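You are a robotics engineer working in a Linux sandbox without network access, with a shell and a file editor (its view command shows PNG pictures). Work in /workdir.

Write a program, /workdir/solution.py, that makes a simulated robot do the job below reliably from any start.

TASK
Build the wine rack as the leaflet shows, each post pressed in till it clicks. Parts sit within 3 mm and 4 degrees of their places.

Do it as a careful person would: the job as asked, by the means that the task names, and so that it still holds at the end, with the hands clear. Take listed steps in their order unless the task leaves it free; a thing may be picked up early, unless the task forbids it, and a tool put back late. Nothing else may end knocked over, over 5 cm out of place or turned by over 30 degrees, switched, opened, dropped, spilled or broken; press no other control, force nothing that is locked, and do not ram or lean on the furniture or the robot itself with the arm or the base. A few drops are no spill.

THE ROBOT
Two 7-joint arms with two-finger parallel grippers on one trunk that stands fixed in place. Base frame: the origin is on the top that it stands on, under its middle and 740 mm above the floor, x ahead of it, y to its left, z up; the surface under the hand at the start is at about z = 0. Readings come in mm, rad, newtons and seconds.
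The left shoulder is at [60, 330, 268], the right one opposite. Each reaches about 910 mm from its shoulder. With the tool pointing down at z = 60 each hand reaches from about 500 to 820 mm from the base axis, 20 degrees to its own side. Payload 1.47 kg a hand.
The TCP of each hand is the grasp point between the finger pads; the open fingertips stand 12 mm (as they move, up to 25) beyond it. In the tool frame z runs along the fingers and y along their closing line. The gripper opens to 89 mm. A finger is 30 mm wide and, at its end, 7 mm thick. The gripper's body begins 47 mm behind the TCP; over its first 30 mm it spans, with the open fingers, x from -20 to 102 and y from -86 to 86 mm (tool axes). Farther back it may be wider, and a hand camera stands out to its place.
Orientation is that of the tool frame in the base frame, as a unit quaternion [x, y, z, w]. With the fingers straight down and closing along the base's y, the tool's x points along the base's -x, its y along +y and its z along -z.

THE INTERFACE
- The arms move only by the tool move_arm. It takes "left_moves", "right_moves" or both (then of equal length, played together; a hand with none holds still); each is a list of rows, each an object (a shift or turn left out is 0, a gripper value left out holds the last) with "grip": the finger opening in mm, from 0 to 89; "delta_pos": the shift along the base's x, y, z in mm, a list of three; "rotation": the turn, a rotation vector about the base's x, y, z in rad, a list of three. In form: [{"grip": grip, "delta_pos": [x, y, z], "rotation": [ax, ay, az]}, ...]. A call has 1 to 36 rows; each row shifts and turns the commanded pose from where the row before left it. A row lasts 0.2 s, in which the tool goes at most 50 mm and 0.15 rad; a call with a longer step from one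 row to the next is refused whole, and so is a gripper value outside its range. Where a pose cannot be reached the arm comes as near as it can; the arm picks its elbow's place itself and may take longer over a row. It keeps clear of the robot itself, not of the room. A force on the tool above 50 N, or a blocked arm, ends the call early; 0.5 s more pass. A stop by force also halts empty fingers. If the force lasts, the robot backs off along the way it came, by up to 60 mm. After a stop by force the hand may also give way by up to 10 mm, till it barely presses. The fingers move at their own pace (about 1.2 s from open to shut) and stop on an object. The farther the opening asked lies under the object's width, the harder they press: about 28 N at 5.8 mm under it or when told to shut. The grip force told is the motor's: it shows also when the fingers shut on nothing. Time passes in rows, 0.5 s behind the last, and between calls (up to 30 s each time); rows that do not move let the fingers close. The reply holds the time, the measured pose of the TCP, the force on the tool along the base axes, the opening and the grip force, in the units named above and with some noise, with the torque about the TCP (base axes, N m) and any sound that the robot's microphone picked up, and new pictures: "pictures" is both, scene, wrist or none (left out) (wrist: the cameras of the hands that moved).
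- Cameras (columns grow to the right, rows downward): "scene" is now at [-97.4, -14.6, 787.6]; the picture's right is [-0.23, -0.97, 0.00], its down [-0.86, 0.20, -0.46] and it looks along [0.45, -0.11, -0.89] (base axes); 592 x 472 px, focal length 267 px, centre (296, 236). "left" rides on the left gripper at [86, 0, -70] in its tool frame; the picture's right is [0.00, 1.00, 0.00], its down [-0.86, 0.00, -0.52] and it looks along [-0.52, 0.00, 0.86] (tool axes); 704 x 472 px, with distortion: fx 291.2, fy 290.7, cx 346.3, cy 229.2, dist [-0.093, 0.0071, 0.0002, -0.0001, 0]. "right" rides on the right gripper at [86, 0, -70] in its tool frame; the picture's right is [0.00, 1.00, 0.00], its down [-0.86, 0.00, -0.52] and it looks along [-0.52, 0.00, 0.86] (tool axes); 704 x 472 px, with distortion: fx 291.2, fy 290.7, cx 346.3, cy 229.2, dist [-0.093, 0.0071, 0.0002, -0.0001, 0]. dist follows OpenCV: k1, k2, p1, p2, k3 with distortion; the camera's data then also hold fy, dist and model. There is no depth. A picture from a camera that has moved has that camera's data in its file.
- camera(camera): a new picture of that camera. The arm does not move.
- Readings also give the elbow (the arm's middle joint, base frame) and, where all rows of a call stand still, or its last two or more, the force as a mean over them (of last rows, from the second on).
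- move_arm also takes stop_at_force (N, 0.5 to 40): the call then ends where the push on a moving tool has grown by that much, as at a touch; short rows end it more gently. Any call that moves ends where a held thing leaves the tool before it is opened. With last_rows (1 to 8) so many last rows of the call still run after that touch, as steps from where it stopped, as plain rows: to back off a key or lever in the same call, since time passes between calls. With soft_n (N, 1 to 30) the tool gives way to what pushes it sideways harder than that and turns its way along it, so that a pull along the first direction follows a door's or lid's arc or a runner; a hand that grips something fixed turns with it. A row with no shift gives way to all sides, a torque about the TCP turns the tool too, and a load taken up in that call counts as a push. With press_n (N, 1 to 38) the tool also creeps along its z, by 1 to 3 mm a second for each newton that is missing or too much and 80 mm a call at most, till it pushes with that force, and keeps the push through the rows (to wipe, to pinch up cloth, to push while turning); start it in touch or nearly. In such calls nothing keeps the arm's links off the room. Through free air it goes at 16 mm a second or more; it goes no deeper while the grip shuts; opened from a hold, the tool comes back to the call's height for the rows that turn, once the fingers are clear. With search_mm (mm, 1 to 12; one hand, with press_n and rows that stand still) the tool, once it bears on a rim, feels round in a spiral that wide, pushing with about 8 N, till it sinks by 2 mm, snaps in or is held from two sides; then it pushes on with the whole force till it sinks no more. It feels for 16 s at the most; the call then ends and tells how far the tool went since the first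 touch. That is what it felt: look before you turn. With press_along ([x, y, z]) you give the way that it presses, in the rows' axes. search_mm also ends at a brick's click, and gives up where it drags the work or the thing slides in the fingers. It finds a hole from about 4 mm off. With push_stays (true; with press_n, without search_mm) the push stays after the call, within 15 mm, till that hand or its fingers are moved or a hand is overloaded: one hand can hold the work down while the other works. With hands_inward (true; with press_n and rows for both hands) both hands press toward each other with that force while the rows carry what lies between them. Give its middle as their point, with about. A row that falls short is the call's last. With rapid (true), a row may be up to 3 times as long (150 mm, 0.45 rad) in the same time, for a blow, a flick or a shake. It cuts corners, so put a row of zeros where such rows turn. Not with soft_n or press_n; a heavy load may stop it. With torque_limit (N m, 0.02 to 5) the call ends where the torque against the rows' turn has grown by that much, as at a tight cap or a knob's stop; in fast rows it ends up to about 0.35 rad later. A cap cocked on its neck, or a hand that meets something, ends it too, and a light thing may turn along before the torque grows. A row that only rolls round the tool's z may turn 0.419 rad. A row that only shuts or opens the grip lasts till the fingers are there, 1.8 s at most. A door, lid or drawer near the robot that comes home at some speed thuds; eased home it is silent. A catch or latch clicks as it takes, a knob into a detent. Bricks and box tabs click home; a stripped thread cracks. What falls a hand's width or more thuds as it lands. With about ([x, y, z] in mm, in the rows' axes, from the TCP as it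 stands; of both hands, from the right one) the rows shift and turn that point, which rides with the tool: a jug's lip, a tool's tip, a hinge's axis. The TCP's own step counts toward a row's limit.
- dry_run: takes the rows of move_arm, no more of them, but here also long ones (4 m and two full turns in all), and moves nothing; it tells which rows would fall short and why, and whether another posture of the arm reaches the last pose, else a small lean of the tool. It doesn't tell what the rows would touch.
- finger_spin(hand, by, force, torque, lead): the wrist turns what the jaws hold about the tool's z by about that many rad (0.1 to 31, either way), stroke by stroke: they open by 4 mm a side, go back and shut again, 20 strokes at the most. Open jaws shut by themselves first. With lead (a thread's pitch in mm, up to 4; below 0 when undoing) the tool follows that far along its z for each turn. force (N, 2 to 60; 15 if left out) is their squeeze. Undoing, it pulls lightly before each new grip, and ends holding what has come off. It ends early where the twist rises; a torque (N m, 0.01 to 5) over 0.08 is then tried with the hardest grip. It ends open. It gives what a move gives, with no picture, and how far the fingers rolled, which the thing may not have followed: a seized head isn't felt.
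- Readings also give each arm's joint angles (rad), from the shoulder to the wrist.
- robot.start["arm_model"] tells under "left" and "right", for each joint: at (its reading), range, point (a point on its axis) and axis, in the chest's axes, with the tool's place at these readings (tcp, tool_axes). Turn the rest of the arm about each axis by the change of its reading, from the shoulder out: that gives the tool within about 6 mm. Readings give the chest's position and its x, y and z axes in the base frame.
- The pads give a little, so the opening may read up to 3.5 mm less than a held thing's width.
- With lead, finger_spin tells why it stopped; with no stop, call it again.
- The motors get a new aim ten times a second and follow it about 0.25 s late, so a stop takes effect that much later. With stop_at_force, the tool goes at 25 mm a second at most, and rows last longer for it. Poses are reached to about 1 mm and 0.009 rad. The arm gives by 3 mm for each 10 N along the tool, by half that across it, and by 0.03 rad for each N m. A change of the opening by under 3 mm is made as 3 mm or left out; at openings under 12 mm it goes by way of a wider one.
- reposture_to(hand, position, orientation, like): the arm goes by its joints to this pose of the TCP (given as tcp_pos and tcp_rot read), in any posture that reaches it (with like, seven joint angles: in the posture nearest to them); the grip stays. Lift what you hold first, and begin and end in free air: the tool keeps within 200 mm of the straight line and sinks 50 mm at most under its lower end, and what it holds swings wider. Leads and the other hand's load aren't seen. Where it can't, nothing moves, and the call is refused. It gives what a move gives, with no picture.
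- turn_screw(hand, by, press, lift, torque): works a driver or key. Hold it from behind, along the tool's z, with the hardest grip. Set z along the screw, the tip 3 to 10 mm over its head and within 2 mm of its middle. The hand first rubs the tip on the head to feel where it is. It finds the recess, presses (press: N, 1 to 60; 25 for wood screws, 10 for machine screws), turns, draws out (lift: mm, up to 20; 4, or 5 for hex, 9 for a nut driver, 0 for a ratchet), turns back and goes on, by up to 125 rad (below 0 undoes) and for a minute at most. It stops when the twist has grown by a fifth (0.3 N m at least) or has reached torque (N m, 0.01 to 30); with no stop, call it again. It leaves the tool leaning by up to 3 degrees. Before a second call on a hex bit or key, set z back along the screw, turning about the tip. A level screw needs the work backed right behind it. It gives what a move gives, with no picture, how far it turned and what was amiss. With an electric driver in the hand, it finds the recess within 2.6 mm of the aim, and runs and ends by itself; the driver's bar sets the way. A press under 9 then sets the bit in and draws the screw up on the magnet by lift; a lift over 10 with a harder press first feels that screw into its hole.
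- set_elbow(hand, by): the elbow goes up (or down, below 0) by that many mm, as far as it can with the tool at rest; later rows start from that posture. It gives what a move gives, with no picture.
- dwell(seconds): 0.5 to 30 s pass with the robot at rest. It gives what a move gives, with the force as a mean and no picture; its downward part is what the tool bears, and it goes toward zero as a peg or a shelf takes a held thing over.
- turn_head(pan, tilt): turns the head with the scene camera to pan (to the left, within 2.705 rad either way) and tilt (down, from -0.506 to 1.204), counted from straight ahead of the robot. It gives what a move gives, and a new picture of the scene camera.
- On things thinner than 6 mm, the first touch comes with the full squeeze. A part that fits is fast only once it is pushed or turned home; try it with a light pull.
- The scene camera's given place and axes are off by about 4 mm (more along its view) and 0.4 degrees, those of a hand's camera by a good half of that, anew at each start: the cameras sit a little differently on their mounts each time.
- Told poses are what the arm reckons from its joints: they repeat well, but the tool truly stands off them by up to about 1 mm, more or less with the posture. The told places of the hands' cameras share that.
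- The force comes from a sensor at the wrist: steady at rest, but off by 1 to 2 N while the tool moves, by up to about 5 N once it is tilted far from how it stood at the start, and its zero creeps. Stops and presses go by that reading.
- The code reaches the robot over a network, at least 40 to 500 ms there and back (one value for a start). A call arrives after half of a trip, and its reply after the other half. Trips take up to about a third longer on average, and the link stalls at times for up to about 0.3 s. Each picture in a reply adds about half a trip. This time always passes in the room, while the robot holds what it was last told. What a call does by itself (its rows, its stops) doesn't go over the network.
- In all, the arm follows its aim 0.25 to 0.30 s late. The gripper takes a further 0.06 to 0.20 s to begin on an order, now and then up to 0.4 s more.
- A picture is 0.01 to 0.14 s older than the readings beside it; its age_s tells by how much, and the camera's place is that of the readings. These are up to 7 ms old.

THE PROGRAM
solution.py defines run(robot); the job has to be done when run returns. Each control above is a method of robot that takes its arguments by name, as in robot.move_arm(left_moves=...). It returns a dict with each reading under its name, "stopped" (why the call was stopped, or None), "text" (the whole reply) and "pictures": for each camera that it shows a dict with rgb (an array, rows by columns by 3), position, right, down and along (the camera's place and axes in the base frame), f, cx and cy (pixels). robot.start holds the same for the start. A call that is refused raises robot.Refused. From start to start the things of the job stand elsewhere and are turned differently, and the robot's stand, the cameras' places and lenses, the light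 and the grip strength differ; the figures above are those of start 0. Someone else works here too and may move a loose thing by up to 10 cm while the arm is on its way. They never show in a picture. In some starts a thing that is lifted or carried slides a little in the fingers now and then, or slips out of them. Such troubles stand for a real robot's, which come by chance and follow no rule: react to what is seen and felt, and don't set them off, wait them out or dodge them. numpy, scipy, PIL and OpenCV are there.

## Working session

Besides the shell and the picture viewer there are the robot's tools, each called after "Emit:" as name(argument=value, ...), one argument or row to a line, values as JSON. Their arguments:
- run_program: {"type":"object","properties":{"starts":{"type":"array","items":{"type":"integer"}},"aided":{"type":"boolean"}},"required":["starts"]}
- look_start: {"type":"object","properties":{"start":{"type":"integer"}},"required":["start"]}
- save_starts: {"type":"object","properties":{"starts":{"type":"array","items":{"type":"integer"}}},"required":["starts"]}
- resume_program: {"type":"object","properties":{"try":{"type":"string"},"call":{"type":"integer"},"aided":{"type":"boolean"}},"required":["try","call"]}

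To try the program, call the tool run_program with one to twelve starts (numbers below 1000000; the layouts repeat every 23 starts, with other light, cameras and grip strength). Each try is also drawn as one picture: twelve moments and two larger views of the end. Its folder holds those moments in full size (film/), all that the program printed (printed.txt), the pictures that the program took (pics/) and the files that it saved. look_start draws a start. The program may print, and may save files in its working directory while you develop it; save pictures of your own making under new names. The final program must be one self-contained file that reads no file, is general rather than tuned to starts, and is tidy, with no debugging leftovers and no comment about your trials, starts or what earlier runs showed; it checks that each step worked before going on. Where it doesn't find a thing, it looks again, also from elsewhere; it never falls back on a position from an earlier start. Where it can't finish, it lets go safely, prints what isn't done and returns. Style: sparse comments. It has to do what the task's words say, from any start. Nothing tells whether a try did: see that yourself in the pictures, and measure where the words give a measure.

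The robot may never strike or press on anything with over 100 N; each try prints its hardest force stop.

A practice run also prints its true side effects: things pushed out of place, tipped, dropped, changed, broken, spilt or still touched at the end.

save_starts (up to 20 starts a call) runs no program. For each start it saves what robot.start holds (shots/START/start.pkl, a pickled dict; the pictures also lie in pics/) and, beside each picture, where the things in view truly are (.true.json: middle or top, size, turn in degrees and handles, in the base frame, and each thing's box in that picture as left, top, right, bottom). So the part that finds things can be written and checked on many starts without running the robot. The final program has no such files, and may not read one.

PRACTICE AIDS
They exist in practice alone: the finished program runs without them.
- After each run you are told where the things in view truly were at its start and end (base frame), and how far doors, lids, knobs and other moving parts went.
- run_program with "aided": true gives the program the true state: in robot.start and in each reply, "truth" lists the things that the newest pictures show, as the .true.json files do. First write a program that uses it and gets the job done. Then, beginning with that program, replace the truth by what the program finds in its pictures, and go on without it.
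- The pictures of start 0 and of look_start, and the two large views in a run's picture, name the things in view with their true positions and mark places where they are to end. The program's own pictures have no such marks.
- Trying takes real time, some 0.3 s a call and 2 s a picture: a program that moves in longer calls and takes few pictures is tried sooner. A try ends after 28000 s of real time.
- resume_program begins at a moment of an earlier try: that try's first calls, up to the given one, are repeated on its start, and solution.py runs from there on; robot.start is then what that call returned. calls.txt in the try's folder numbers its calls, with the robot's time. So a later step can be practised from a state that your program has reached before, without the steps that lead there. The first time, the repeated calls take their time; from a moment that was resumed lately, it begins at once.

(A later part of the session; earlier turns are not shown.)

```bash
cd /workdir; cat src/i_build.py
```

```text
from h_plan import *  # DEV


# ---------------------------------------------------------------- building

FEET = {"post": [[0, 0, -POST_BODY / 2]], "top bar": [[-PEG_Y, 0, -2], [PEG_Y, 0, -2]],
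        **{kind: [[-PEG_X, 0, -RAIL_HEIGHT / 2], [PEG_X, 0, -RAIL_HEIGHT / 2]] for kind in RAILS}}
HELD_FAST, HELD_LOOSELY = ([0.7, 0.4, 0.15], [0.002, 0.002, 0.003]), ([0.8, 0.4, 5], [0.006, 0.12, 0.006])
ASTRAY = ([5, 0.4, 5], [0.006, 0.12, 0.006])
TOP_TIER = 13
WHOLE_RACK = span((-126, 126), (-81, 81), (0, 265))[None]
SETTLED = stiffness([1, 1, 0.05], [5e-4, 5e-4, 0.01])


def leaflet_steps():
    """Each part's kind and its pose on the base, in the order of building."""
    steps = []
    for tier in range(3):
        floor = 4 + tier * TIER
        steps += [(kind, frame([0, s * PEG_Y, floor + RAIL_HEIGHT / 2])) for s, kind in zip(SIGNS, RAILS)]
        if tier < 2:
            steps += [("post", frame([e * PEG_X, s * PEG_Y, floor + RAIL_HEIGHT + POST_BODY / 2])) for e in SIGNS for s in SIGNS]
    return steps + [("top bar", frame([e * PEG_X, 0, floor + RAIL_HEIGHT + 2]) @ turn(EZ, np.pi / 2)) for e in SIGNS]


def seated(kind, pose, seat):
    """Whether a part in this pose stands upright with its feet in their seats."""
    feet, seats = apply(pose, FEET[kind]), apply(seat, FEET[kind])
    off = min(feet - seats, feet[::-1] - seats, key=np.linalg.norm)
    return np.linalg.norm(off[:, :2], axis=1).max() < 4 and off[:, 2].max() < 5 and pose[2, 2] > math.cos(0.07)


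class Builder(Planner):
    def __init__(self, robot):
        super().__init__(robot)
        self.steps, self.silent_posts = [("base", np.eye(4))] + leaflet_steps(), 0

    def bearers(self, number):
        """For each foot of a step's part: where it belongs on the base, and the step that put in what bears it."""
        kind, place = self.steps[number]
        return [(foot, next(k for k in reversed(range(number)) if
                            (np.abs(apply(inverse(self.steps[k][1]), foot))[:2] < SHAPES[self.steps[k][0]].half[:2]).all()))
                for foot in apply(place, FEET[kind])]

    def seat(self, number):
        """Where a step's part comes to rest, given how the parts under it stand."""
        base, (kind, place) = self.rack[0].pose, self.steps[number]
        feet = np.array([apply(base, foot) for foot, _ in self.bearers(number)])
        found = np.array([apply(self.rack[k].pose @ inverse(self.steps[k][1]), foot) for foot, k in self.bearers(number)])
        angle = angle_about(EZ, feet[-1] - feet[0], found[-1] - found[0]) if len(feet) > 1 else 0.0
        share = 0.5 if kind in RAILS else 1.0  # a rail has play, so it is drawn toward its proper place
        return twisted(base @ place, share * np.r_[(found - feet).mean(0)[:2], 0, angle * EZ])

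    def pick(self, part, hold):
        arm = hold.arm
        self.park(self.other(arm))
        self.grip(arm, hold.opening)
        self.travel(arm, hold.posture)
        grasp, out, start = inverse(part.pose) @ hold.tool, way_out(hold.tool), part.pose
        above = max(highest(part.solids).max() + 10 - lowest(placed(hold.tool, gripper_solids(hold.opening))).min(), 20)
        for height in (HOVER, above):
            self.reach(arm, shifted(part.pose @ grasp, height * out), within=4)
            self.check_surroundings(part, self.look(arm))
            if np.linalg.norm(part.position - start[:3, 3]) > 25:
                raise Setback(f"the {part.kind} has moved")
        tool = part.pose @ grasp
        if elbow_room(tool[None], closing_hand(hold.grasp.width, hold.opening), self.obstacles(arm, [part]))[0] < 1:
            raise Setback(f"there is no room for the fingers at the {part.kind}")
        if gap_between(arm.aim, shifted(tool, above * out))[0] > 1.5:
            self.reach(arm, shifted(tool, above * out))
        if self.move(arm, tool, 10, stop_at_force=6):
            self.lose(part)
            raise Setback(f"the fingers met something at the {part.kind}")
        if gap_between(arm.pose, tool)[0] > 1.5:
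            self.reach(arm, tool)
        self.close_on(arm, part, hold, tool)
        self.move(arm, shifted(tool, 20 * out), 8)
        lifted = np.array([shifted(tool, height * out) for height in LIFTS])
        self.move(arm, lifted[clearance(placed(lifted, arm.hand()), self.solids(), 12).argmax()], 25)
        self.see_in_hand(arm, self.look(arm))

    def drag(self, part, hold, way):
        """Draws a part along the table under the shut fingertips."""
        arm = hold.arm
        self.park(self.other(arm))
        self.grip(arm, 0)
        self.travel(arm, hold.posture)
        self.lose(part)
        self.reach(arm, shifted(hold.tool, 30 * EZ), within=3)
        if self.move(arm, shifted(hold.tool, -6 * EZ), 3, stop_at_force=3):
            self.rows(arm, [{}] * 9 + [{"delta_pos": (way / 27).tolist()}] * 27, press_n=6, press_along=[0, 0, -1])
        self.move(arm, shifted(arm.pose, HOVER * EZ), 30)

    def close_on(self, arm, part, hold, tool):
        self.grip(arm, 0)
        if not -4 < arm.opening - hold.grasp.width < 3:
            self.grip(arm, hold.opening)
            if not self.other(arm).held:
                self.lose(part)
            raise Setback(f"the fingers missed the {part.kind}")
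        shift, spin = step_between(np.eye(4), inverse(tool) @ arm.pose)
        arm.take(part, hold.grasp._replace(pose=hold.grasp.pose @ frame(shift * [1, 0, 1]) @ turn(EY, spin[1])))

    def check_surroundings(self, part, view):
        for other in self.loose():
            close = clearance(other.solids[None], placed(view.tool, span((-40, 40), (-50, 50), (0, 140))[None]), 60)[0] < 60
            if (other is part or close) and not self.confirm(other, [view]):
                self.lose(other)
                raise Setback(f"a {other.kind} is not where it was")

    def see_in_hand(self, arm, view):
        """Finds how the held part sits in the fingers, in case it has slid."""
        part, screens, axes = arm.held, self.screens(arm.held), view.tool[:3, :3]

        def fitted(start, freedom, reach):
            return Fit(part.shape, view.tool @ start @ inverse(arm.grasp.pose), [view], screens, stiffness(*freedom, axes), reach)

        def merit(fit):
            return fit.support * min(fit.seen / 35, 1)

        fast = fitted(np.eye(4), HELD_FAST, (2.0, 1.2, 0.8))
        fits = [fitted(np.eye(4), HELD_LOOSELY, (5.0, 3.0, 1.5, 0.8))]
        if max(merit(fast), merit(fits[0])) < 0.7:
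            fits += [fitted(frame([x, 0, z]) @ turn(EY, angle), ASTRAY, (6.0, 3.0, 1.5, 0.8))
                     for x in (0, -10, 10) for z in (-9, 0, 9) for angle in (0, -0.12, 0.12, -0.3, 0.3)]
        slid = max(fits, key=merit)
        report("    in hand", show(inverse(view.tool) @ fast.pose @ arm.grasp.pose), fast.support, show(inverse(view.tool) @ slid.pose @ arm.grasp.pose), slid.support, slid.seen)  # DEV
        if max(merit(fast), merit(slid)) < 0.45:
            raise Setback(f"the {part.kind} can't be made out in the hand")
        if merit(slid) > merit(fast) + 0.08:
            report("    SLID")  # DEV
            arm.take(part, arm.grasp._replace(pose=inverse(slid.pose) @ view.tool))
        else:
            arm.take(part, arm.grasp, inverse(view.tool) @ fast.pose)

    def hand_over(self, giver, seat):
        part, taker = giver.held, self.other(giver)
        self.park(taker)
        meeting = self.plan_meeting(giver, part, giver.grasp, seat)
        if not meeting:
            raise Setback(f"the {part.kind} can't be passed to the other hand")
        give, take = meeting
        self.travel(giver, give.posture)
        self.reach(giver, give.tool, within=4)
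        self.see_in_hand(giver, self.look(giver))
        self.grip(taker, take.opening)
        self.travel(taker, take.posture)
        tool = part.pose @ take.grasp.pose
        self.reach(taker, tool @ frame(-50 * EZ), within=2)
        if self.move(taker, tool, 10, stop_at_force=6):
            raise Setback("the hands met")
        self.close_on(taker, part, take, tool)
        giver.held = None
        self.grip(giver, give.opening)
        self.move(giver, giver.aim @ frame(-70 * EZ), 20)
        self.park(giver)
        self.see_in_hand(taker, self.look(taker))

    def take_aim(self, arm, number):
        """Looks at the held part and at what is to bear it."""
        view = self.look(arm)
        self.see_in_hand(arm, view)
        if not self.follow_rack([view]):
            self.rack_in_doubt = True
            raise Setback("the rack is not where it was")
        for k in {k for _, k in self.bearers(number)} - {0}:
            bearer = self.rack[k]
            fit = Fit(bearer.shape, bearer.pose, [view], self.screens(bearer), SETTLED, (2.0, 1.0))
            report("    bearer", k, fit.pose[:3, 3] - bearer.position, fit.support, fit.seen)  # DEV
            if fit.seen > 25 and fit.support > LIKELY:
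                bearer.pose = fit.pose

    def put_in(self, hold, number):
        """Lowers the held part into its seat and lets go."""
        arm, part = hold.arm, hold.arm.held
        twist = inverse(self.seat(number)) @ hold.tool @ inverse(arm.grasp.pose)

        def tool(height):
            return shifted(self.seat(number) @ twist @ inverse(arm.in_hand), height * EZ)

        def height():
            return arm.pose[2, 3] - tool(0)[2, 3]

        def note(word):  # DEV
            report("    " + word, show(inverse(tool(0)) @ arm.pose), arm.force, self.sounds, self.text[:1] if "since" in str(self.text) else "")  # DEV

        self.travel(arm, hold.posture)
        for above in (60, PEG_LENGTH + 9):
            self.reach(arm, tool(above), within=4)
            self.take_aim(arm, number)
        self.reach(arm, tool(PEG_LENGTH + 3))
        self.move(arm, tool(-14), 3, stop_at_force=12)
        note("down")  # DEV
        for _ in FEET[part.kind]:  # a search may find one foot's hole only
            if 3.5 < height() < PEG_LENGTH + 3:
                self.rows(arm, [{}] * 3, press_n=14, search_mm=3, press_along=[0, 0, -1])
                note("search")  # DEV
        if not -10 < height() < 6:
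            arm.shun(hold.posture)
            raise Setback(f"the {part.kind} didn't go in")
        if part.kind not in RAILS:
            self.bear_down(arm, (20, 26))
            note("pressed")  # DEV
        part.pose = self.seat(number)
        self.let_go(arm, hold.opening)

    def bear_down(self, arm, forces):
        """Pushes straight down from a touch, with each of these forces in turn till something clicks."""
        touch, asked = arm.pose, 0.0
        for force in forces:
            if not self.clicked():
                asked += force - (arm.force[2] if asked else 0)
                self.move(arm, twisted(touch, arm.give(-asked * EZ)), 2)
                report("      bear", force, asked, np.concatenate(step_between(touch, arm.pose)), arm.force, self.sounds)  # DEV
        if asked:
            self.move(arm, arm.pose, 10)

    def let_go(self, arm, opening):
        arm.held = None
        self.grip(arm, opening)
        self.move(arm, shifted(arm.pose, 90 * way_out(arm.pose)), 30)

    def set_down(self, arm):
        """Puts what the hand holds on a free spot of the table."""
        part, (low, high) = arm.held, self.table[:, 1]
        self.park(self.other(arm))
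        axes = [frame(spot, rot) for spot in lattice(np.arange(220, 520, 45), np.arange(low + 140, high - 140, 45), [0])
                for rot in attitudes(8, (0, 90) if part.kind == "post" else (0,))]
        poses = np.array([pose for axis in axes for pose in resting_poses(part.kind, axis)])
        poses = poses[(poses @ arm.grasp.pose)[:, 2, 2] < -0.4]
        room = clearance(placed(poses, part.shape.solids), np.concatenate([self.solids(), self.scenery]), 60)
        merit = room - np.linalg.norm(poses[:, :3, 3] - part.position, axis=1) / 30
        best = np.argsort(-merit)[:min(120, (room > 8).sum())]
        for height in (0, 15):  # the fingertips may stand out under the part
            holds = ((self.hold(arm, part.kind, shifted(poses[k], height * EZ), arm.grasp), merit[k]) for k in best)
            holds = list(itertools.islice((pair for pair in holds if pair[0]), 20))
            if holds:
                break
        else:
            raise Setback(f"there is no place to put the {part.kind} down")
        hold, _ = min(holds, key=lambda pair: pair[0].cost - pair[1] / 12)
        self.travel(arm, hold.posture)
        self.reach(arm, shifted(hold.tool, 15 * EZ), within=3)
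        self.move(arm, shifted(hold.tool, -(20 + height) * EZ), 3, stop_at_force=4)
        part.prior = LOOSE
        self.let_go(arm, hold.opening)

    def press_on(self, part, foot, forces):
        """Presses with shut fingertips on the top of the part, over one of its feet."""
        spot = frame([foot[0], foot[1], part.shape.half[2]])
        for pitch in (0, 0.25, -0.25):
            grasp = Grasp(turn(EY, pitch) @ DOWNWARD @ frame(-fingertip(0) * EZ), 0, 0)
            holds = [self.hold(arm, "post", part.pose @ spot, grasp, [part]) for arm in self.arms]
            hold = min(filter(None, holds), key=lambda hold: hold.cost + 5 * hold.arm.is_parked(), default=None)
            if hold:
                break
        else:
            raise Setback(f"the top of the {part.kind} is out of reach")
        arm = hold.arm
        self.park(self.other(arm))
        self.travel(arm, hold.posture)
        self.grip(arm, 0)
        self.reach(arm, shifted(hold.tool, 18 * EZ))
        touched = self.move(arm, shifted(hold.tool, -10 * EZ), 3, stop_at_force=4)
        report("    thumb", show(inverse(hold.tool) @ arm.pose), arm.force, self.sounds)  # DEV
        if touched:
            self.bear_down(arm, forces)
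        self.move(arm, shifted(hold.tool, 70 * EZ), 30)
        self.grip(arm, 44)
        if not touched:
            self.lose(part)
            raise Setback(f"the {part.kind} is not where it was put")

    def sits(self, part, number):
        """Looks whether the part is in its seat, from more sides if one look leaves a doubt."""
        views = [self.look(min(self.arms, key=Arm.is_parked))]
        for last in (False, True):
            self.follow_rack(views)
            seat, screens = self.seat(number), self.screens(part)
            snug = Fit(part.shape, seat, views, screens, SETTLED, (2.0, 1.0))
            free = Fit(part.shape, seat, views, screens, stiffness(4, 0.05))
            report("    sits", show(inverse(self.rack[0].pose @ self.steps[number][1]) @ free.pose), free.support, snug.support, free.seen)  # DEV
            if snug.support > max(free.support - 0.05, CERTAIN) or free.support > CERTAIN and seated(part.kind, free.pose, seat):
                part.pose = snug.pose
                return True
            views += [] if last else self.views_round(seat[:3, 3])
        return False

    def choose(self, kind, parts, seat):
        """The part to take next and the hold on it. One that the rack hems in is first drawn into the open."""
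        for _, group in itertools.groupby(sorted(parts, key=self.turn_of), self.turn_of):
            group = list(group)
            choice = self.plan_fetch(group, seat)
            if choice:
                return choice
            for part in group:
                drag = 0 < self.off_base(part.position) < 120 and self.plan_drag(part)
                if drag:
                    report("  drag", drag[0].arm.name, show(inverse(self.rack[0].pose) @ part.pose), show(inverse(self.rack[0].pose) @ drag[0].tool @ DOWNWARD), drag[1])  # DEV
                    self.drag(part, *drag)
                    raise Setback(f"the {kind} lay too near the rack")
        for part in parts:
            self.lose(part)
        raise Setback(f"no {kind} can be reached")

    def fetch(self, kind, parts, seat):
        part, hold = self.choose(kind, parts, seat)
        report("  pick", hold.arm.name, show(part.pose), "grasp", show(hold.grasp.pose @ DOWNWARD), hold.opening, hold.cost)  # DEV
        self.grudges.update({part: 1, (part, hold.arm): 0.5, (part, hold.arm, id(hold.grasp)): 1.5})
        self.sounds = []
        self.pick(part, hold)
        return hold.arm

    def bring(self, parts, number):
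        """Gets one of these parts into the step's seat, going on with the one in hand if there is one."""
        kind = self.steps[number][0]
        arm = self.busy_arm() or self.fetch(kind, parts, self.seat(number))
        part, hold = arm.held, self.seat_hold(arm, kind, self.seat(number), arm.grasp)
        if not hold:
            self.hand_over(arm, self.seat(number))
            arm = self.other(arm)
            hold = self.seat_hold(arm, kind, self.seat(number), arm.grasp)
        if not hold:
            raise Setback(f"the {kind} can't be seated as it is held")
        self.park(self.other(arm))
        self.put_in(hold, number)
        if not (kind == "post" and self.clicked() or self.sits(part, number)):
            self.lose(part)
            raise Setback(f"the {kind} doesn't sit")
        return part

    def clicked(self):
        return "snap" in self.sounds

    def add(self, number):
        kind = self.steps[number][0]
        parts = [part for part in self.loose() if part.kind == kind and self.suits(part, number)]
        there = [part for part in parts if seated(kind, part.pose, self.seat(number))]
        part = there[0] if there else self.bring(parts, number)
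        if kind == "top bar":
            for foot in FEET[kind]:
                self.press_on(part, foot, (20,))
        if kind != "post" or self.fasten(part, number):
            self.rack[number] = part

    def fasten(self, post, number):
        """Presses a post till it clicks; False if its rail proves to be the one without catches."""
        rail = self.rack[self.bearers(number)[0][1]]
        for _ in range(2):
            if not self.clicked():
                self.press_on(post, FEET["post"][0], (26, 34, 39, 43))
        if self.clicked():
            rail.catches = True
        elif rail.catches or any(other.kind == rail.kind and other.catches is False for other in self.parts):
            self.silent_posts += 1
        else:
            report("PLAIN", rail.kind)  # DEV
            rail.catches = False
        return rail.catches is not False

    def suits(self, part, number):
        return part.catches is not False or number >= TOP_TIER

    def next_step(self):
        """The first step still to do, passing over the posts of a rail that has to come off again."""
        return next(number for number in range(1, len(self.steps)) if number not in self.rack
                    and all(k in self.rack and self.suits(self.rack[k], k) for _, k in self.bearers(number)))

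    def advance(self):
        """Takes the next step. A rail in which no post clicks is rid of its post, put aside and kept for the top."""
        self.search()
        if not self.rack:
            raise Setback("the base is not to be seen")
        for arm in self.arms:
            arm.rest_turn = REST_TURNS[arm.hub_room(REST_TURNS, placed(self.rack[0].pose, WHOLE_RACK)).argmax()]
        for number, part in list(self.rack.items()):
            load = np.concatenate([NO_SOLIDS] + [other.solids for other in self.loose()])
            if not self.suits(part, number) and not self.busy_arm() and clearance(part.solids[None], load)[0] > 3:
                del self.rack[number]
        number = self.next_step()
        report("STEP", number, self.steps[number][0], "call", CALLS[0])  # DEV
        spares = [part for part in self.loose() if self.on_rack(part) and not self.suits(part, number)]
        arm = self.busy_arm()
        if arm and not self.suits(arm.held, number):
            self.set_down(arm)
        elif spares and not arm:
            self.set_down(self.fetch(spares[0].kind, spares[:1], spares[0].pose))
        else:
            self.add(number)

    def withdraw(self):
        for arm in self.arms:
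            if arm.pose[2, 3] < 340:
                self.move(arm, shifted(arm.pose, min(80, 380 - arm.pose[2, 3]) * way_out(arm.pose)), 25)

    def persist(self, action, attempts=8):
        """Tries an action till it works; a part that keeps failing is put down to be taken afresh."""
        for attempt in range(attempts):
            try:
                if attempt:
                    self.withdraw()
                if attempt in (3, 6) and self.busy_arm():
                    self.set_down(self.busy_arm())
                action()
                return None
            except (Setback, self.robot.Refused) as setback:
                report("SETBACK", setback)  # DEV
                trouble = setback
        return trouble

    def clear_away(self):
        for arm in self.arms:
            if arm.held:
                self.set_down(arm)
        for arm in sorted(self.arms, key=Arm.is_parked):
            self.park(arm)

    def build(self):
        trouble = self.persist(self.survey, attempts=3)
        while not trouble and len(self.rack) < len(self.steps):
            trouble = self.persist(self.advance)
        if trouble:
            left = collections.Counter(kind for number, (kind, _) in enumerate(self.steps) if number and number not in self.rack)
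            print(f"Not done, as {trouble}. Still to be put in:", ", ".join(f"{n} x {kind}" for kind, n in left.items()))
            self.withdraw()
        if self.persist(self.clear_away, attempts=3):
            print("Not done: the hands could not be taken back to their rest.")
        elif self.silent_posts:
            print(f"Not done: {self.silent_posts} of the posts stand in their holes but did not click.")
        elif not trouble:
            print("The wine rack is built.")


def run(robot):
    Builder(robot).build()
```

```bash
cd /workdir; cat src/g_lookout.py src/f_rig.py
```

```text
from f_rig import *  # DEV


# ---------------------------------------------------------------- keeping track of the parts

STOCK = {"base": 1, "holder": 2, "neck rail": 3, "bottle rail": 3, "top bar": 2, "post": 8}
STATIONS = [(330, 150, -90, 0.3), (240, 110, 180, 0.3), (470, 200, 180, 0.45),
            (430, 540, -150, 0.45), (300, 660, -90, 0.4), (130, 600, 180, 0.35)]
MORE_STATIONS = [(420, 60, 0, 0.3), (400, 340, 90, 0.3), (250, 560, 0, 0.3), (0, 620, -90, 0.3), (130, 130, -135, 0.2)]
LIKELY, CERTAIN = 0.5, 0.65
UNMOVED = stiffness([1.5, 1.5, 0.2], [0.01, 0.01, 0.05])
UPRIGHT = stiffness([20, 20, 1.5], [2e-4, 2e-4, 0.3])
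EYE = np.array([86.0, 0, -70])


def camera_at(eye, yaw, lean):
    pose = tool_down(eye, yaw, lean)
    return shifted(pose, -pose[:3, :3] @ EYE)


def learn_whites(views):
    for lens in {view.lens for view in views}:
        colours = np.concatenate([view.table_colours() for view in views if view.lens is lens])
        for tolerance in (0.15, 0.05, 0.02):
            tone = tones(colours, np.median(colours, 0))
            colours = colours[(np.abs(tone[:, 1:]) < tolerance).all(1)]
        lens.white = np.median(colours, 0)


def stocked_holder(pose, views):
    """A holder and its posts, the way round in which the views show them."""
    ways = [[Part("holder", way)] + [Part("post", way @ frame([x, 0, 42])) for x in HOLDER_SOCKETS]
            for way in (pose, pose @ frame([0, 56, 0]) @ turn(EZ, np.pi))]
    return max(ways, key=lambda parts: sum(tint(post.shape, post.pose, views, NO_SOLIDS) for post in parts[1:]))


def guesses(kind, cloud, random):
    """Axes along which a stray part may lie, with the credit each needs: the likeliest patches, then beside them."""
    axes = []
    while len(axes) < 4 and (axis := locate(kind, cloud, random, leaning=True)) is not None:
        axes.append(axis)
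        yield axis, LIKELY
    along = SHAPES[kind].half.max() / 3
    for offset, axis in itertools.product([(along, 0, 0), (-along, 0, 0), (0, 9, 0), (0, -9, 0)], axes[:3]):
        yield axis @ frame(offset), CERTAIN


class Lookout(Rig):
    def __init__(self, robot):
        super().__init__(robot)
        self.rack, self.table = {}, ANYWHERE

    def loose(self):
        taken = [*self.rack.values(), *(arm.held for arm in self.arms)]
        return [part for part in self.parts if part not in taken and part.kind != "holder"]

    def off_base(self, points):
        """How far outside the base's outline each point lies."""
        return (np.abs(apply(inverse(self.rack[0].pose), points)[..., :2]) - SHAPES["base"].half[:2]).max(-1)

    def on_rack(self, part):
        return part.position[2] > self.rack[0].position[2] + 8 and self.off_base(part.position) < 0

    def missing(self):
        return [kind for kind, count in STOCK.items() for _ in range(count - sum(p.kind == kind for p in self.parts))]

    def screens(self, *parts):
        """What may hide these parts from a camera."""
        return np.concatenate([NO_SOLIDS] + [grown(part.solids, -0.5) for part in self.parts if part not in parts])

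    def tour(self, stations):
        views = []
        for arm in (arm for arm in self.arms if not arm.held):
            self.park(self.other(arm))
            self.grip(arm, 89)
            for x, y, yaw, lean in stations:
                for height in (400, 520):
                    if self.go_to(arm, [camera_at([x, arm.side * y, height], arm.side * math.radians(yaw), lean)]):
                        views.append(self.look(arm))
                        break
        return views

    def views_round(self, spot):
        views = []
        for arm in sorted(self.arms, key=lambda arm: -arm.side * spot[1]):
            if arm.held or len(views) > 2:
                continue
            self.park(self.other(arm))
            self.grip(arm, 89)
            for bearing in np.arange(4) * np.pi / 2:
                poses = [camera_at([spot[0] - reach * math.cos(yaw), spot[1] - reach * math.sin(yaw), height], yaw, lean)
                         for yaw in bearing + np.array([-0.4, 0, 0.4])
                         for reach, height, lean in ((140, 340, -0.1), (120, 470, 0.1))]
                if self.go_to(arm, poses):
                    views.append(self.look(arm))
        return views

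    def survey(self):
        for arm in self.arms:
            self.move(arm, tool_down([min(arm.pose[0, 3], 400), arm.pose[1, 3], 330], 0))
        self.take_stock(self.tour(STATIONS))
        self.search()

    def take_stock(self, views):
        learn_whites(views)
        ground = Cloud(views, [-150, -950, 0], [950, 950, 0])
        self.table = find_table(ground)
        leaflet = find_leaflet(ground, self.table, self.random)
        cloud = Cloud(views, [*self.table[0], 10], [*self.table[1], 25], leaflet_solids(leaflet), self.table)
        self.parts, axes = [], {}
        for kind in self.missing()[:-STOCK["post"]]:
            axis = locate(kind, cloud, self.random)
            if axis is None:
                continue
            fit, _ = identify(kind, axis, views, self.screens())
            if kind == "holder":
                self.parts += stocked_holder(fit.pose, views)
            else:
                self.parts.append(Part(kind, fit.pose, fit.prior))
                axes[self.parts[-1]] = axis
        calibrate(self.parts, views, self.screens)
        for part in list(self.parts):
            if part in axes:
                fit, score = identify(part.kind, axes[part], views, self.screens(part))
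            else:
                near = best_views(views, part.pose, self.screens(part))
                fit = Fit(part.shape, part.pose, near, self.screens(part))
                score = credit(part.shape, fit, near, self.screens(part))
            part.pose, part.prior = fit.pose, fit.prior
            part.score = score  # DEV
            if score < CERTAIN and part.kind != "holder":
                self.lose(part)
        calibrate(self.parts, views, self.screens)
        self.rack = {0: part for part in self.parts if part.kind == "base"}
        beyond = span((self.table[1, 0], 1500), (-1500, 1500), (0, 330))
        self.scenery = np.concatenate([leaflet_solids(leaflet, views, self.screens()), [beyond]])

    def search(self):
        """Looks for what is missing: where it was last known to be, then all over the table."""
        if self.rack and self.rack_in_doubt:
            self.search_round(self.rack[0].position)
        while self.missing() and self.clues:
            self.search_round(self.clues.pop(0))
        self.clues = []
        if self.missing():
            self.review(self.tour(STATIONS + MORE_STATIONS), *self.table, 85)

    def search_round(self, spot):
        low, high = np.maximum(spot[:2] - 240, self.table[0]), np.minimum(spot[:2] + 240, self.table[1])
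        self.review(self.views_round(spot), low, high, 80 + max([30] + [part.position[2] for part in self.rack.values()]))

    def review(self, views, low, high, top):
        """Checks the known parts between two corners, and takes in what else lies there."""
        if not views:
            return
        if self.rack:
            self.rack_in_doubt = not (self.follow_rack(best_views(views, self.rack[0].pose, NO_SOLIDS)) or self.find_rack(views))
        for part in self.loose():
            if (part.position[:2] > low).all() and (part.position[:2] < high).all() and not self.confirm(part, views):
                self.lose(part)
        known = np.concatenate([self.solids(), self.scenery[:-1]])
        cloud = Cloud(views, [*low, 5], [*high, top], known, self.table)
        for kind in self.missing():
            for axis, needed in guesses(kind, cloud, self.random):
                fit, score = identify(kind, axis, views, self.screens(), leaning=True)
                if score > needed and sunk(SHAPES[kind], fit.pose, self.solids()) < 6:
                    self.take_in(kind, fit)
                    break

    def take_in(self, kind, fit):
        """Adds a part that has turned up, as the nearest lost one of its kind if there is one."""
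        part = min((part for part in self.lost if part.kind == kind),
                   key=lambda part: gap_between(part.pose, fit.pose)[0], default=Part(kind, fit.pose))
        part.pose, part.prior = fit.pose, fit.prior
        self.lost = [other for other in self.lost if other is not part]
        self.parts.append(part)
        if kind == "base":
            self.rack = {0: part}

    def confirm(self, part, views):
        """Refines a loose part's pose; False if the views ought to show it and don't."""
        screens = self.screens(part)
        views = best_views(views, part.pose, screens)
        fit = unmoved = Fit(part.shape, part.pose, views, screens, part.prior + UNMOVED * (len(views) == 1))
        if fit.seen < 40:
            return True
        if fit.support < 0.75:
            fit = max(unmoved, fit_sliding(part.shape, part.pose, views, screens, part.prior),
                      key=lambda fit: fit.support + 0.1 * (fit is unmoved) - 0.04 * max(sunk(part.shape, fit.pose, screens) - 3, 0))
        score = credit(part.shape, fit, views, screens)
        report("    confirm", part.kind, show(fit.pose), fit.pose[:3, 3] - part.position, fit.support, score, fit.seen)  # DEV
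        if part.kind in RAILS and turned_over(part.shape, fit, views, screens).evidence > fit.evidence + 15:
            report("    TURNED OVER")  # DEV
            return False
        if score > LIKELY:
            shift, spin = step_between(part.pose, fit.pose)
            roll = part.pose[:3, 2] * (part.pose[:3, 2] @ spin) * (part.kind == "post")
            part.pose = twisted(part.pose, np.r_[shift, spin - roll])
        return score > LIKELY

    def follow_rack(self, views, start=None):
        """Moves what is built, as one piece, to where the views show it; False if they don't."""
        origin, built = self.rack[0].pose, list(self.rack.values())
        shape = joined([part.shape for part in built], [inverse(origin) @ part.pose for part in built])
        guess = resting_poses("base", origin if start is None else start)[0]
        fit = Fit(shape, guess, views, self.screens(*built), UPRIGHT, (4.0, 2.0, 1.0))
        if fit.support < CERTAIN:
            wider = Fit(shape, guess, views, self.screens(*built), UPRIGHT, (14.0, *WIDE_REACH))
            fit = max(fit, wider, key=lambda fit: fit.support)
        report("    rack", fit.pose[:3, 3] - origin[:3, 3], np.degrees(heading(inverse(origin) @ fit.pose)), fit.support, fit.seen)  # DEV
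        if fit.seen < 40:
            return start is None
        if fit.support > LIKELY:
            for part in built + [part for part in self.loose() if self.on_rack(part)]:
                part.pose = fit.pose @ inverse(origin) @ part.pose
        return fit.support > LIKELY

    def find_rack(self, views):
        """Finds the rack again after it was shifted."""
        origin = self.rack[0].pose
        cloud = Cloud(views, [*(origin[:2, 3] - 280), 15], [*(origin[:2, 3] + 280), 15], NO_SOLIDS, self.table)
        axis = locate("base", cloud, self.random)
        if axis is None:
            return False
        way = resting_poses("base", axis)[0]
        way = way if way[:3, 0] @ origin[:3, 0] > 0 else way @ turn(EZ, np.pi)
        return any(self.follow_rack(views, way @ frame([x, y, 0])) for x in (0, -18, 18) for y in (0, -18, 18))
from e_arm import *  # DEV


# ---------------------------------------------------------------- the robot and what it knows of the table

class Setback(Exception):
    """A step did not go as planned."""


FLOOR = 45.0
UNSURVEYED = np.array([span((530, 1200), (-900, 900), (0, 420)), slab_below(150)[0]])


class Rig:
    def __init__(self, robot):
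        self.robot = robot
        self.arms = [Arm(name, robot.start) for name in HANDS]
        self.parts, self.scenery = [], UNSURVEYED
        self.random = np.random.default_rng(0)
        self.sounds, self.lost, self.clues = [], [], []
        self.rack_in_doubt = self.fell_short = False

    def lose(self, part):
        if part in self.parts:
            self.parts.remove(part)
            self.lost.append(part)
            self.clues.append(part.position)

    def other(self, arm):
        return self.arms[arm is self.arms[0]]

    def busy_arm(self):
        return next((arm for arm in self.arms if arm.held), None)

    def solids(self, without=()):
        """The solids of all parts that no hand holds."""
        skip = [*without, *(arm.held for arm in self.arms)]
        return np.concatenate([NO_SOLIDS] + [part.solids for part in self.parts if part not in skip])

    def obstacles(self, arm, without=(), parked=False):
        return np.concatenate([self.solids(without), self.scenery, POLE, slab_below(0), self.other(arm).berth(parked)])

    def call(self, control, **arguments):
        reply = getattr(self.robot, control)(**arguments)
        trace(control, arguments, reply)  # DEV
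        self.text = [l for l in reply["text"].split("\n") if not l.startswith(("left_", "right_", "chest", "head", "clock", "left joints", "right joints"))]  # DEV
        self.listen(reply)
        self.fell_short = "out of reach" in reply["text"]
        for arm in self.arms:
            arm.read(reply)
            if reply["stopped"] or self.fell_short or "press_n" in arguments:
                arm.aim, arm.landings = arm.pose, 1
        for arm in self.arms:
            if arm.held and arm.opening < 14:
                part, arm.held, self.rack_in_doubt = arm.held, None, True
                self.lose(part)
                raise Setback(f"the {part.kind} slipped out of the {arm.name} hand")
        if reply["stopped"] and (control == "reposture_to" or "blocked" in reply["stopped"]):
            self.rack_in_doubt = True
            raise Setback("an arm met something on its way")
        return reply

    def listen(self, reply):
        self.sounds += [line[6:].strip() for line in reply["text"].splitlines() if line.startswith("heard:")]

    def rows(self, arm, rows, **options):
        return self.call("move_arm", **{arm.name + "_moves": rows}, **options)

    def move(self, arm, goal, pace=40.0, **options):
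        """A straight move of the tool at `pace` mm a row; tells whether a touch stopped it."""
        shift, spin = step_between(arm.aim, goal)
        count = min(math.ceil(max(np.linalg.norm(shift) / pace, np.linalg.norm(spin) / 0.12, 1)), 36)
        arm.aim = goal
        reply = self.rows(arm, [{"delta_pos": (shift / count).tolist(), "rotation": (spin / count).tolist()}] * count, **options)
        if not reply["stopped"] and not self.fell_short and np.linalg.norm(arm.force) < 7:
            arm.landed(goal)
        return bool(reply["stopped"])

    def reach(self, arm, goal, pace=25.0, within=1.0):
        """A straight move through free air that has to arrive."""
        for _ in range(4):
            if self.move(arm, goal, pace) or self.fell_short:
                arm.shun(arm.q)
                raise Setback(f"the {arm.name} arm was held up")
            shift, spin = gap_between(arm.pose, goal)
            if shift < within and spin < within / 80:
                return
        if gap_between(arm.pose, goal)[0] > within + 2:
            raise Setback(f"the {arm.name} arm fell short")

    def grip(self, arm, opening):
        self.rows(arm, [{"grip": float(opening)}])

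    def swing(self, arm, via):
        """Follows one straight line in joint space; tells whether the robot kept to it."""
        while True:
            step = arm.stride(via)
            pose = arm.kin.forward(step)
            try:
                self.call("reposture_to", hand=arm.name, position=pose[:3, 3].tolist(), like=step.tolist(),
                          orientation=Rotation.from_matrix(pose[:3, :3]).as_quat().tolist())
            except self.robot.Refused as refusal:
                report("   REFUSED", show(pose), step, arm.q, refusal)  # DEV
                return False
            arm.landings = 2
            arm.landed(pose)
            if np.abs(arm.q - step).max() > 0.3:
                return False
            if np.allclose(step, via):
                return True

    def find_way(self, arm, posture):
        """Takes the arm by its joints to the posture, around everything that is known; tells whether it got there."""
        groups = [np.concatenate([self.solids(), self.scenery, POLE, slab_below(0)]), self.other(arm).berth(), slab_below(FLOOR)]
        for attempt in range(6):
            way = arm.route(posture, groups, self.random, direct=attempt in (0, 1))
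            if way is None:
                break
            if all(self.swing(arm, via) for via in way):
                return True
            if gap_between(arm.pose, arm.kin.forward(posture))[0] < 5 and np.abs(arm.q - posture).max() < 0.6:
                return True
        arm.shun(posture)
        return False

    def travel(self, arm, posture):
        if not self.find_way(arm, posture):
            raise Setback(f"the {arm.name} arm found no free way")

    def go_to(self, arm, poses):
        """Travels to the handiest of these tool poses; tells whether any was in reach."""
        obstacles, hand = self.obstacles(arm), arm.hand()
        poses = np.array(poses)
        poses = poses[clearance(placed(poses, hand), obstacles) > 15]
        stances = [arm.stance([pose], hand, obstacles) for pose in poses]
        posture, _ = min(stances, key=lambda stance: stance[1], default=(None, np.inf))
        return posture is not None and self.find_way(arm, posture)

    def park(self, arm):
        if not arm.is_parked():
            self.travel(arm, arm.rest())

    def look(self, arm):
        reply = self.robot.camera(camera=arm.name)
        self.listen(reply)
        picture = reply["pictures"][arm.name]
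        view = View(picture, arm.lens, arm.pose, arm.opening)
        view.blockers = np.concatenate([arm.solids()[:11], self.other(arm).solids(), POLE])
        keep_picture(self, arm, picture, view, reply)  # DEV
        return view
```

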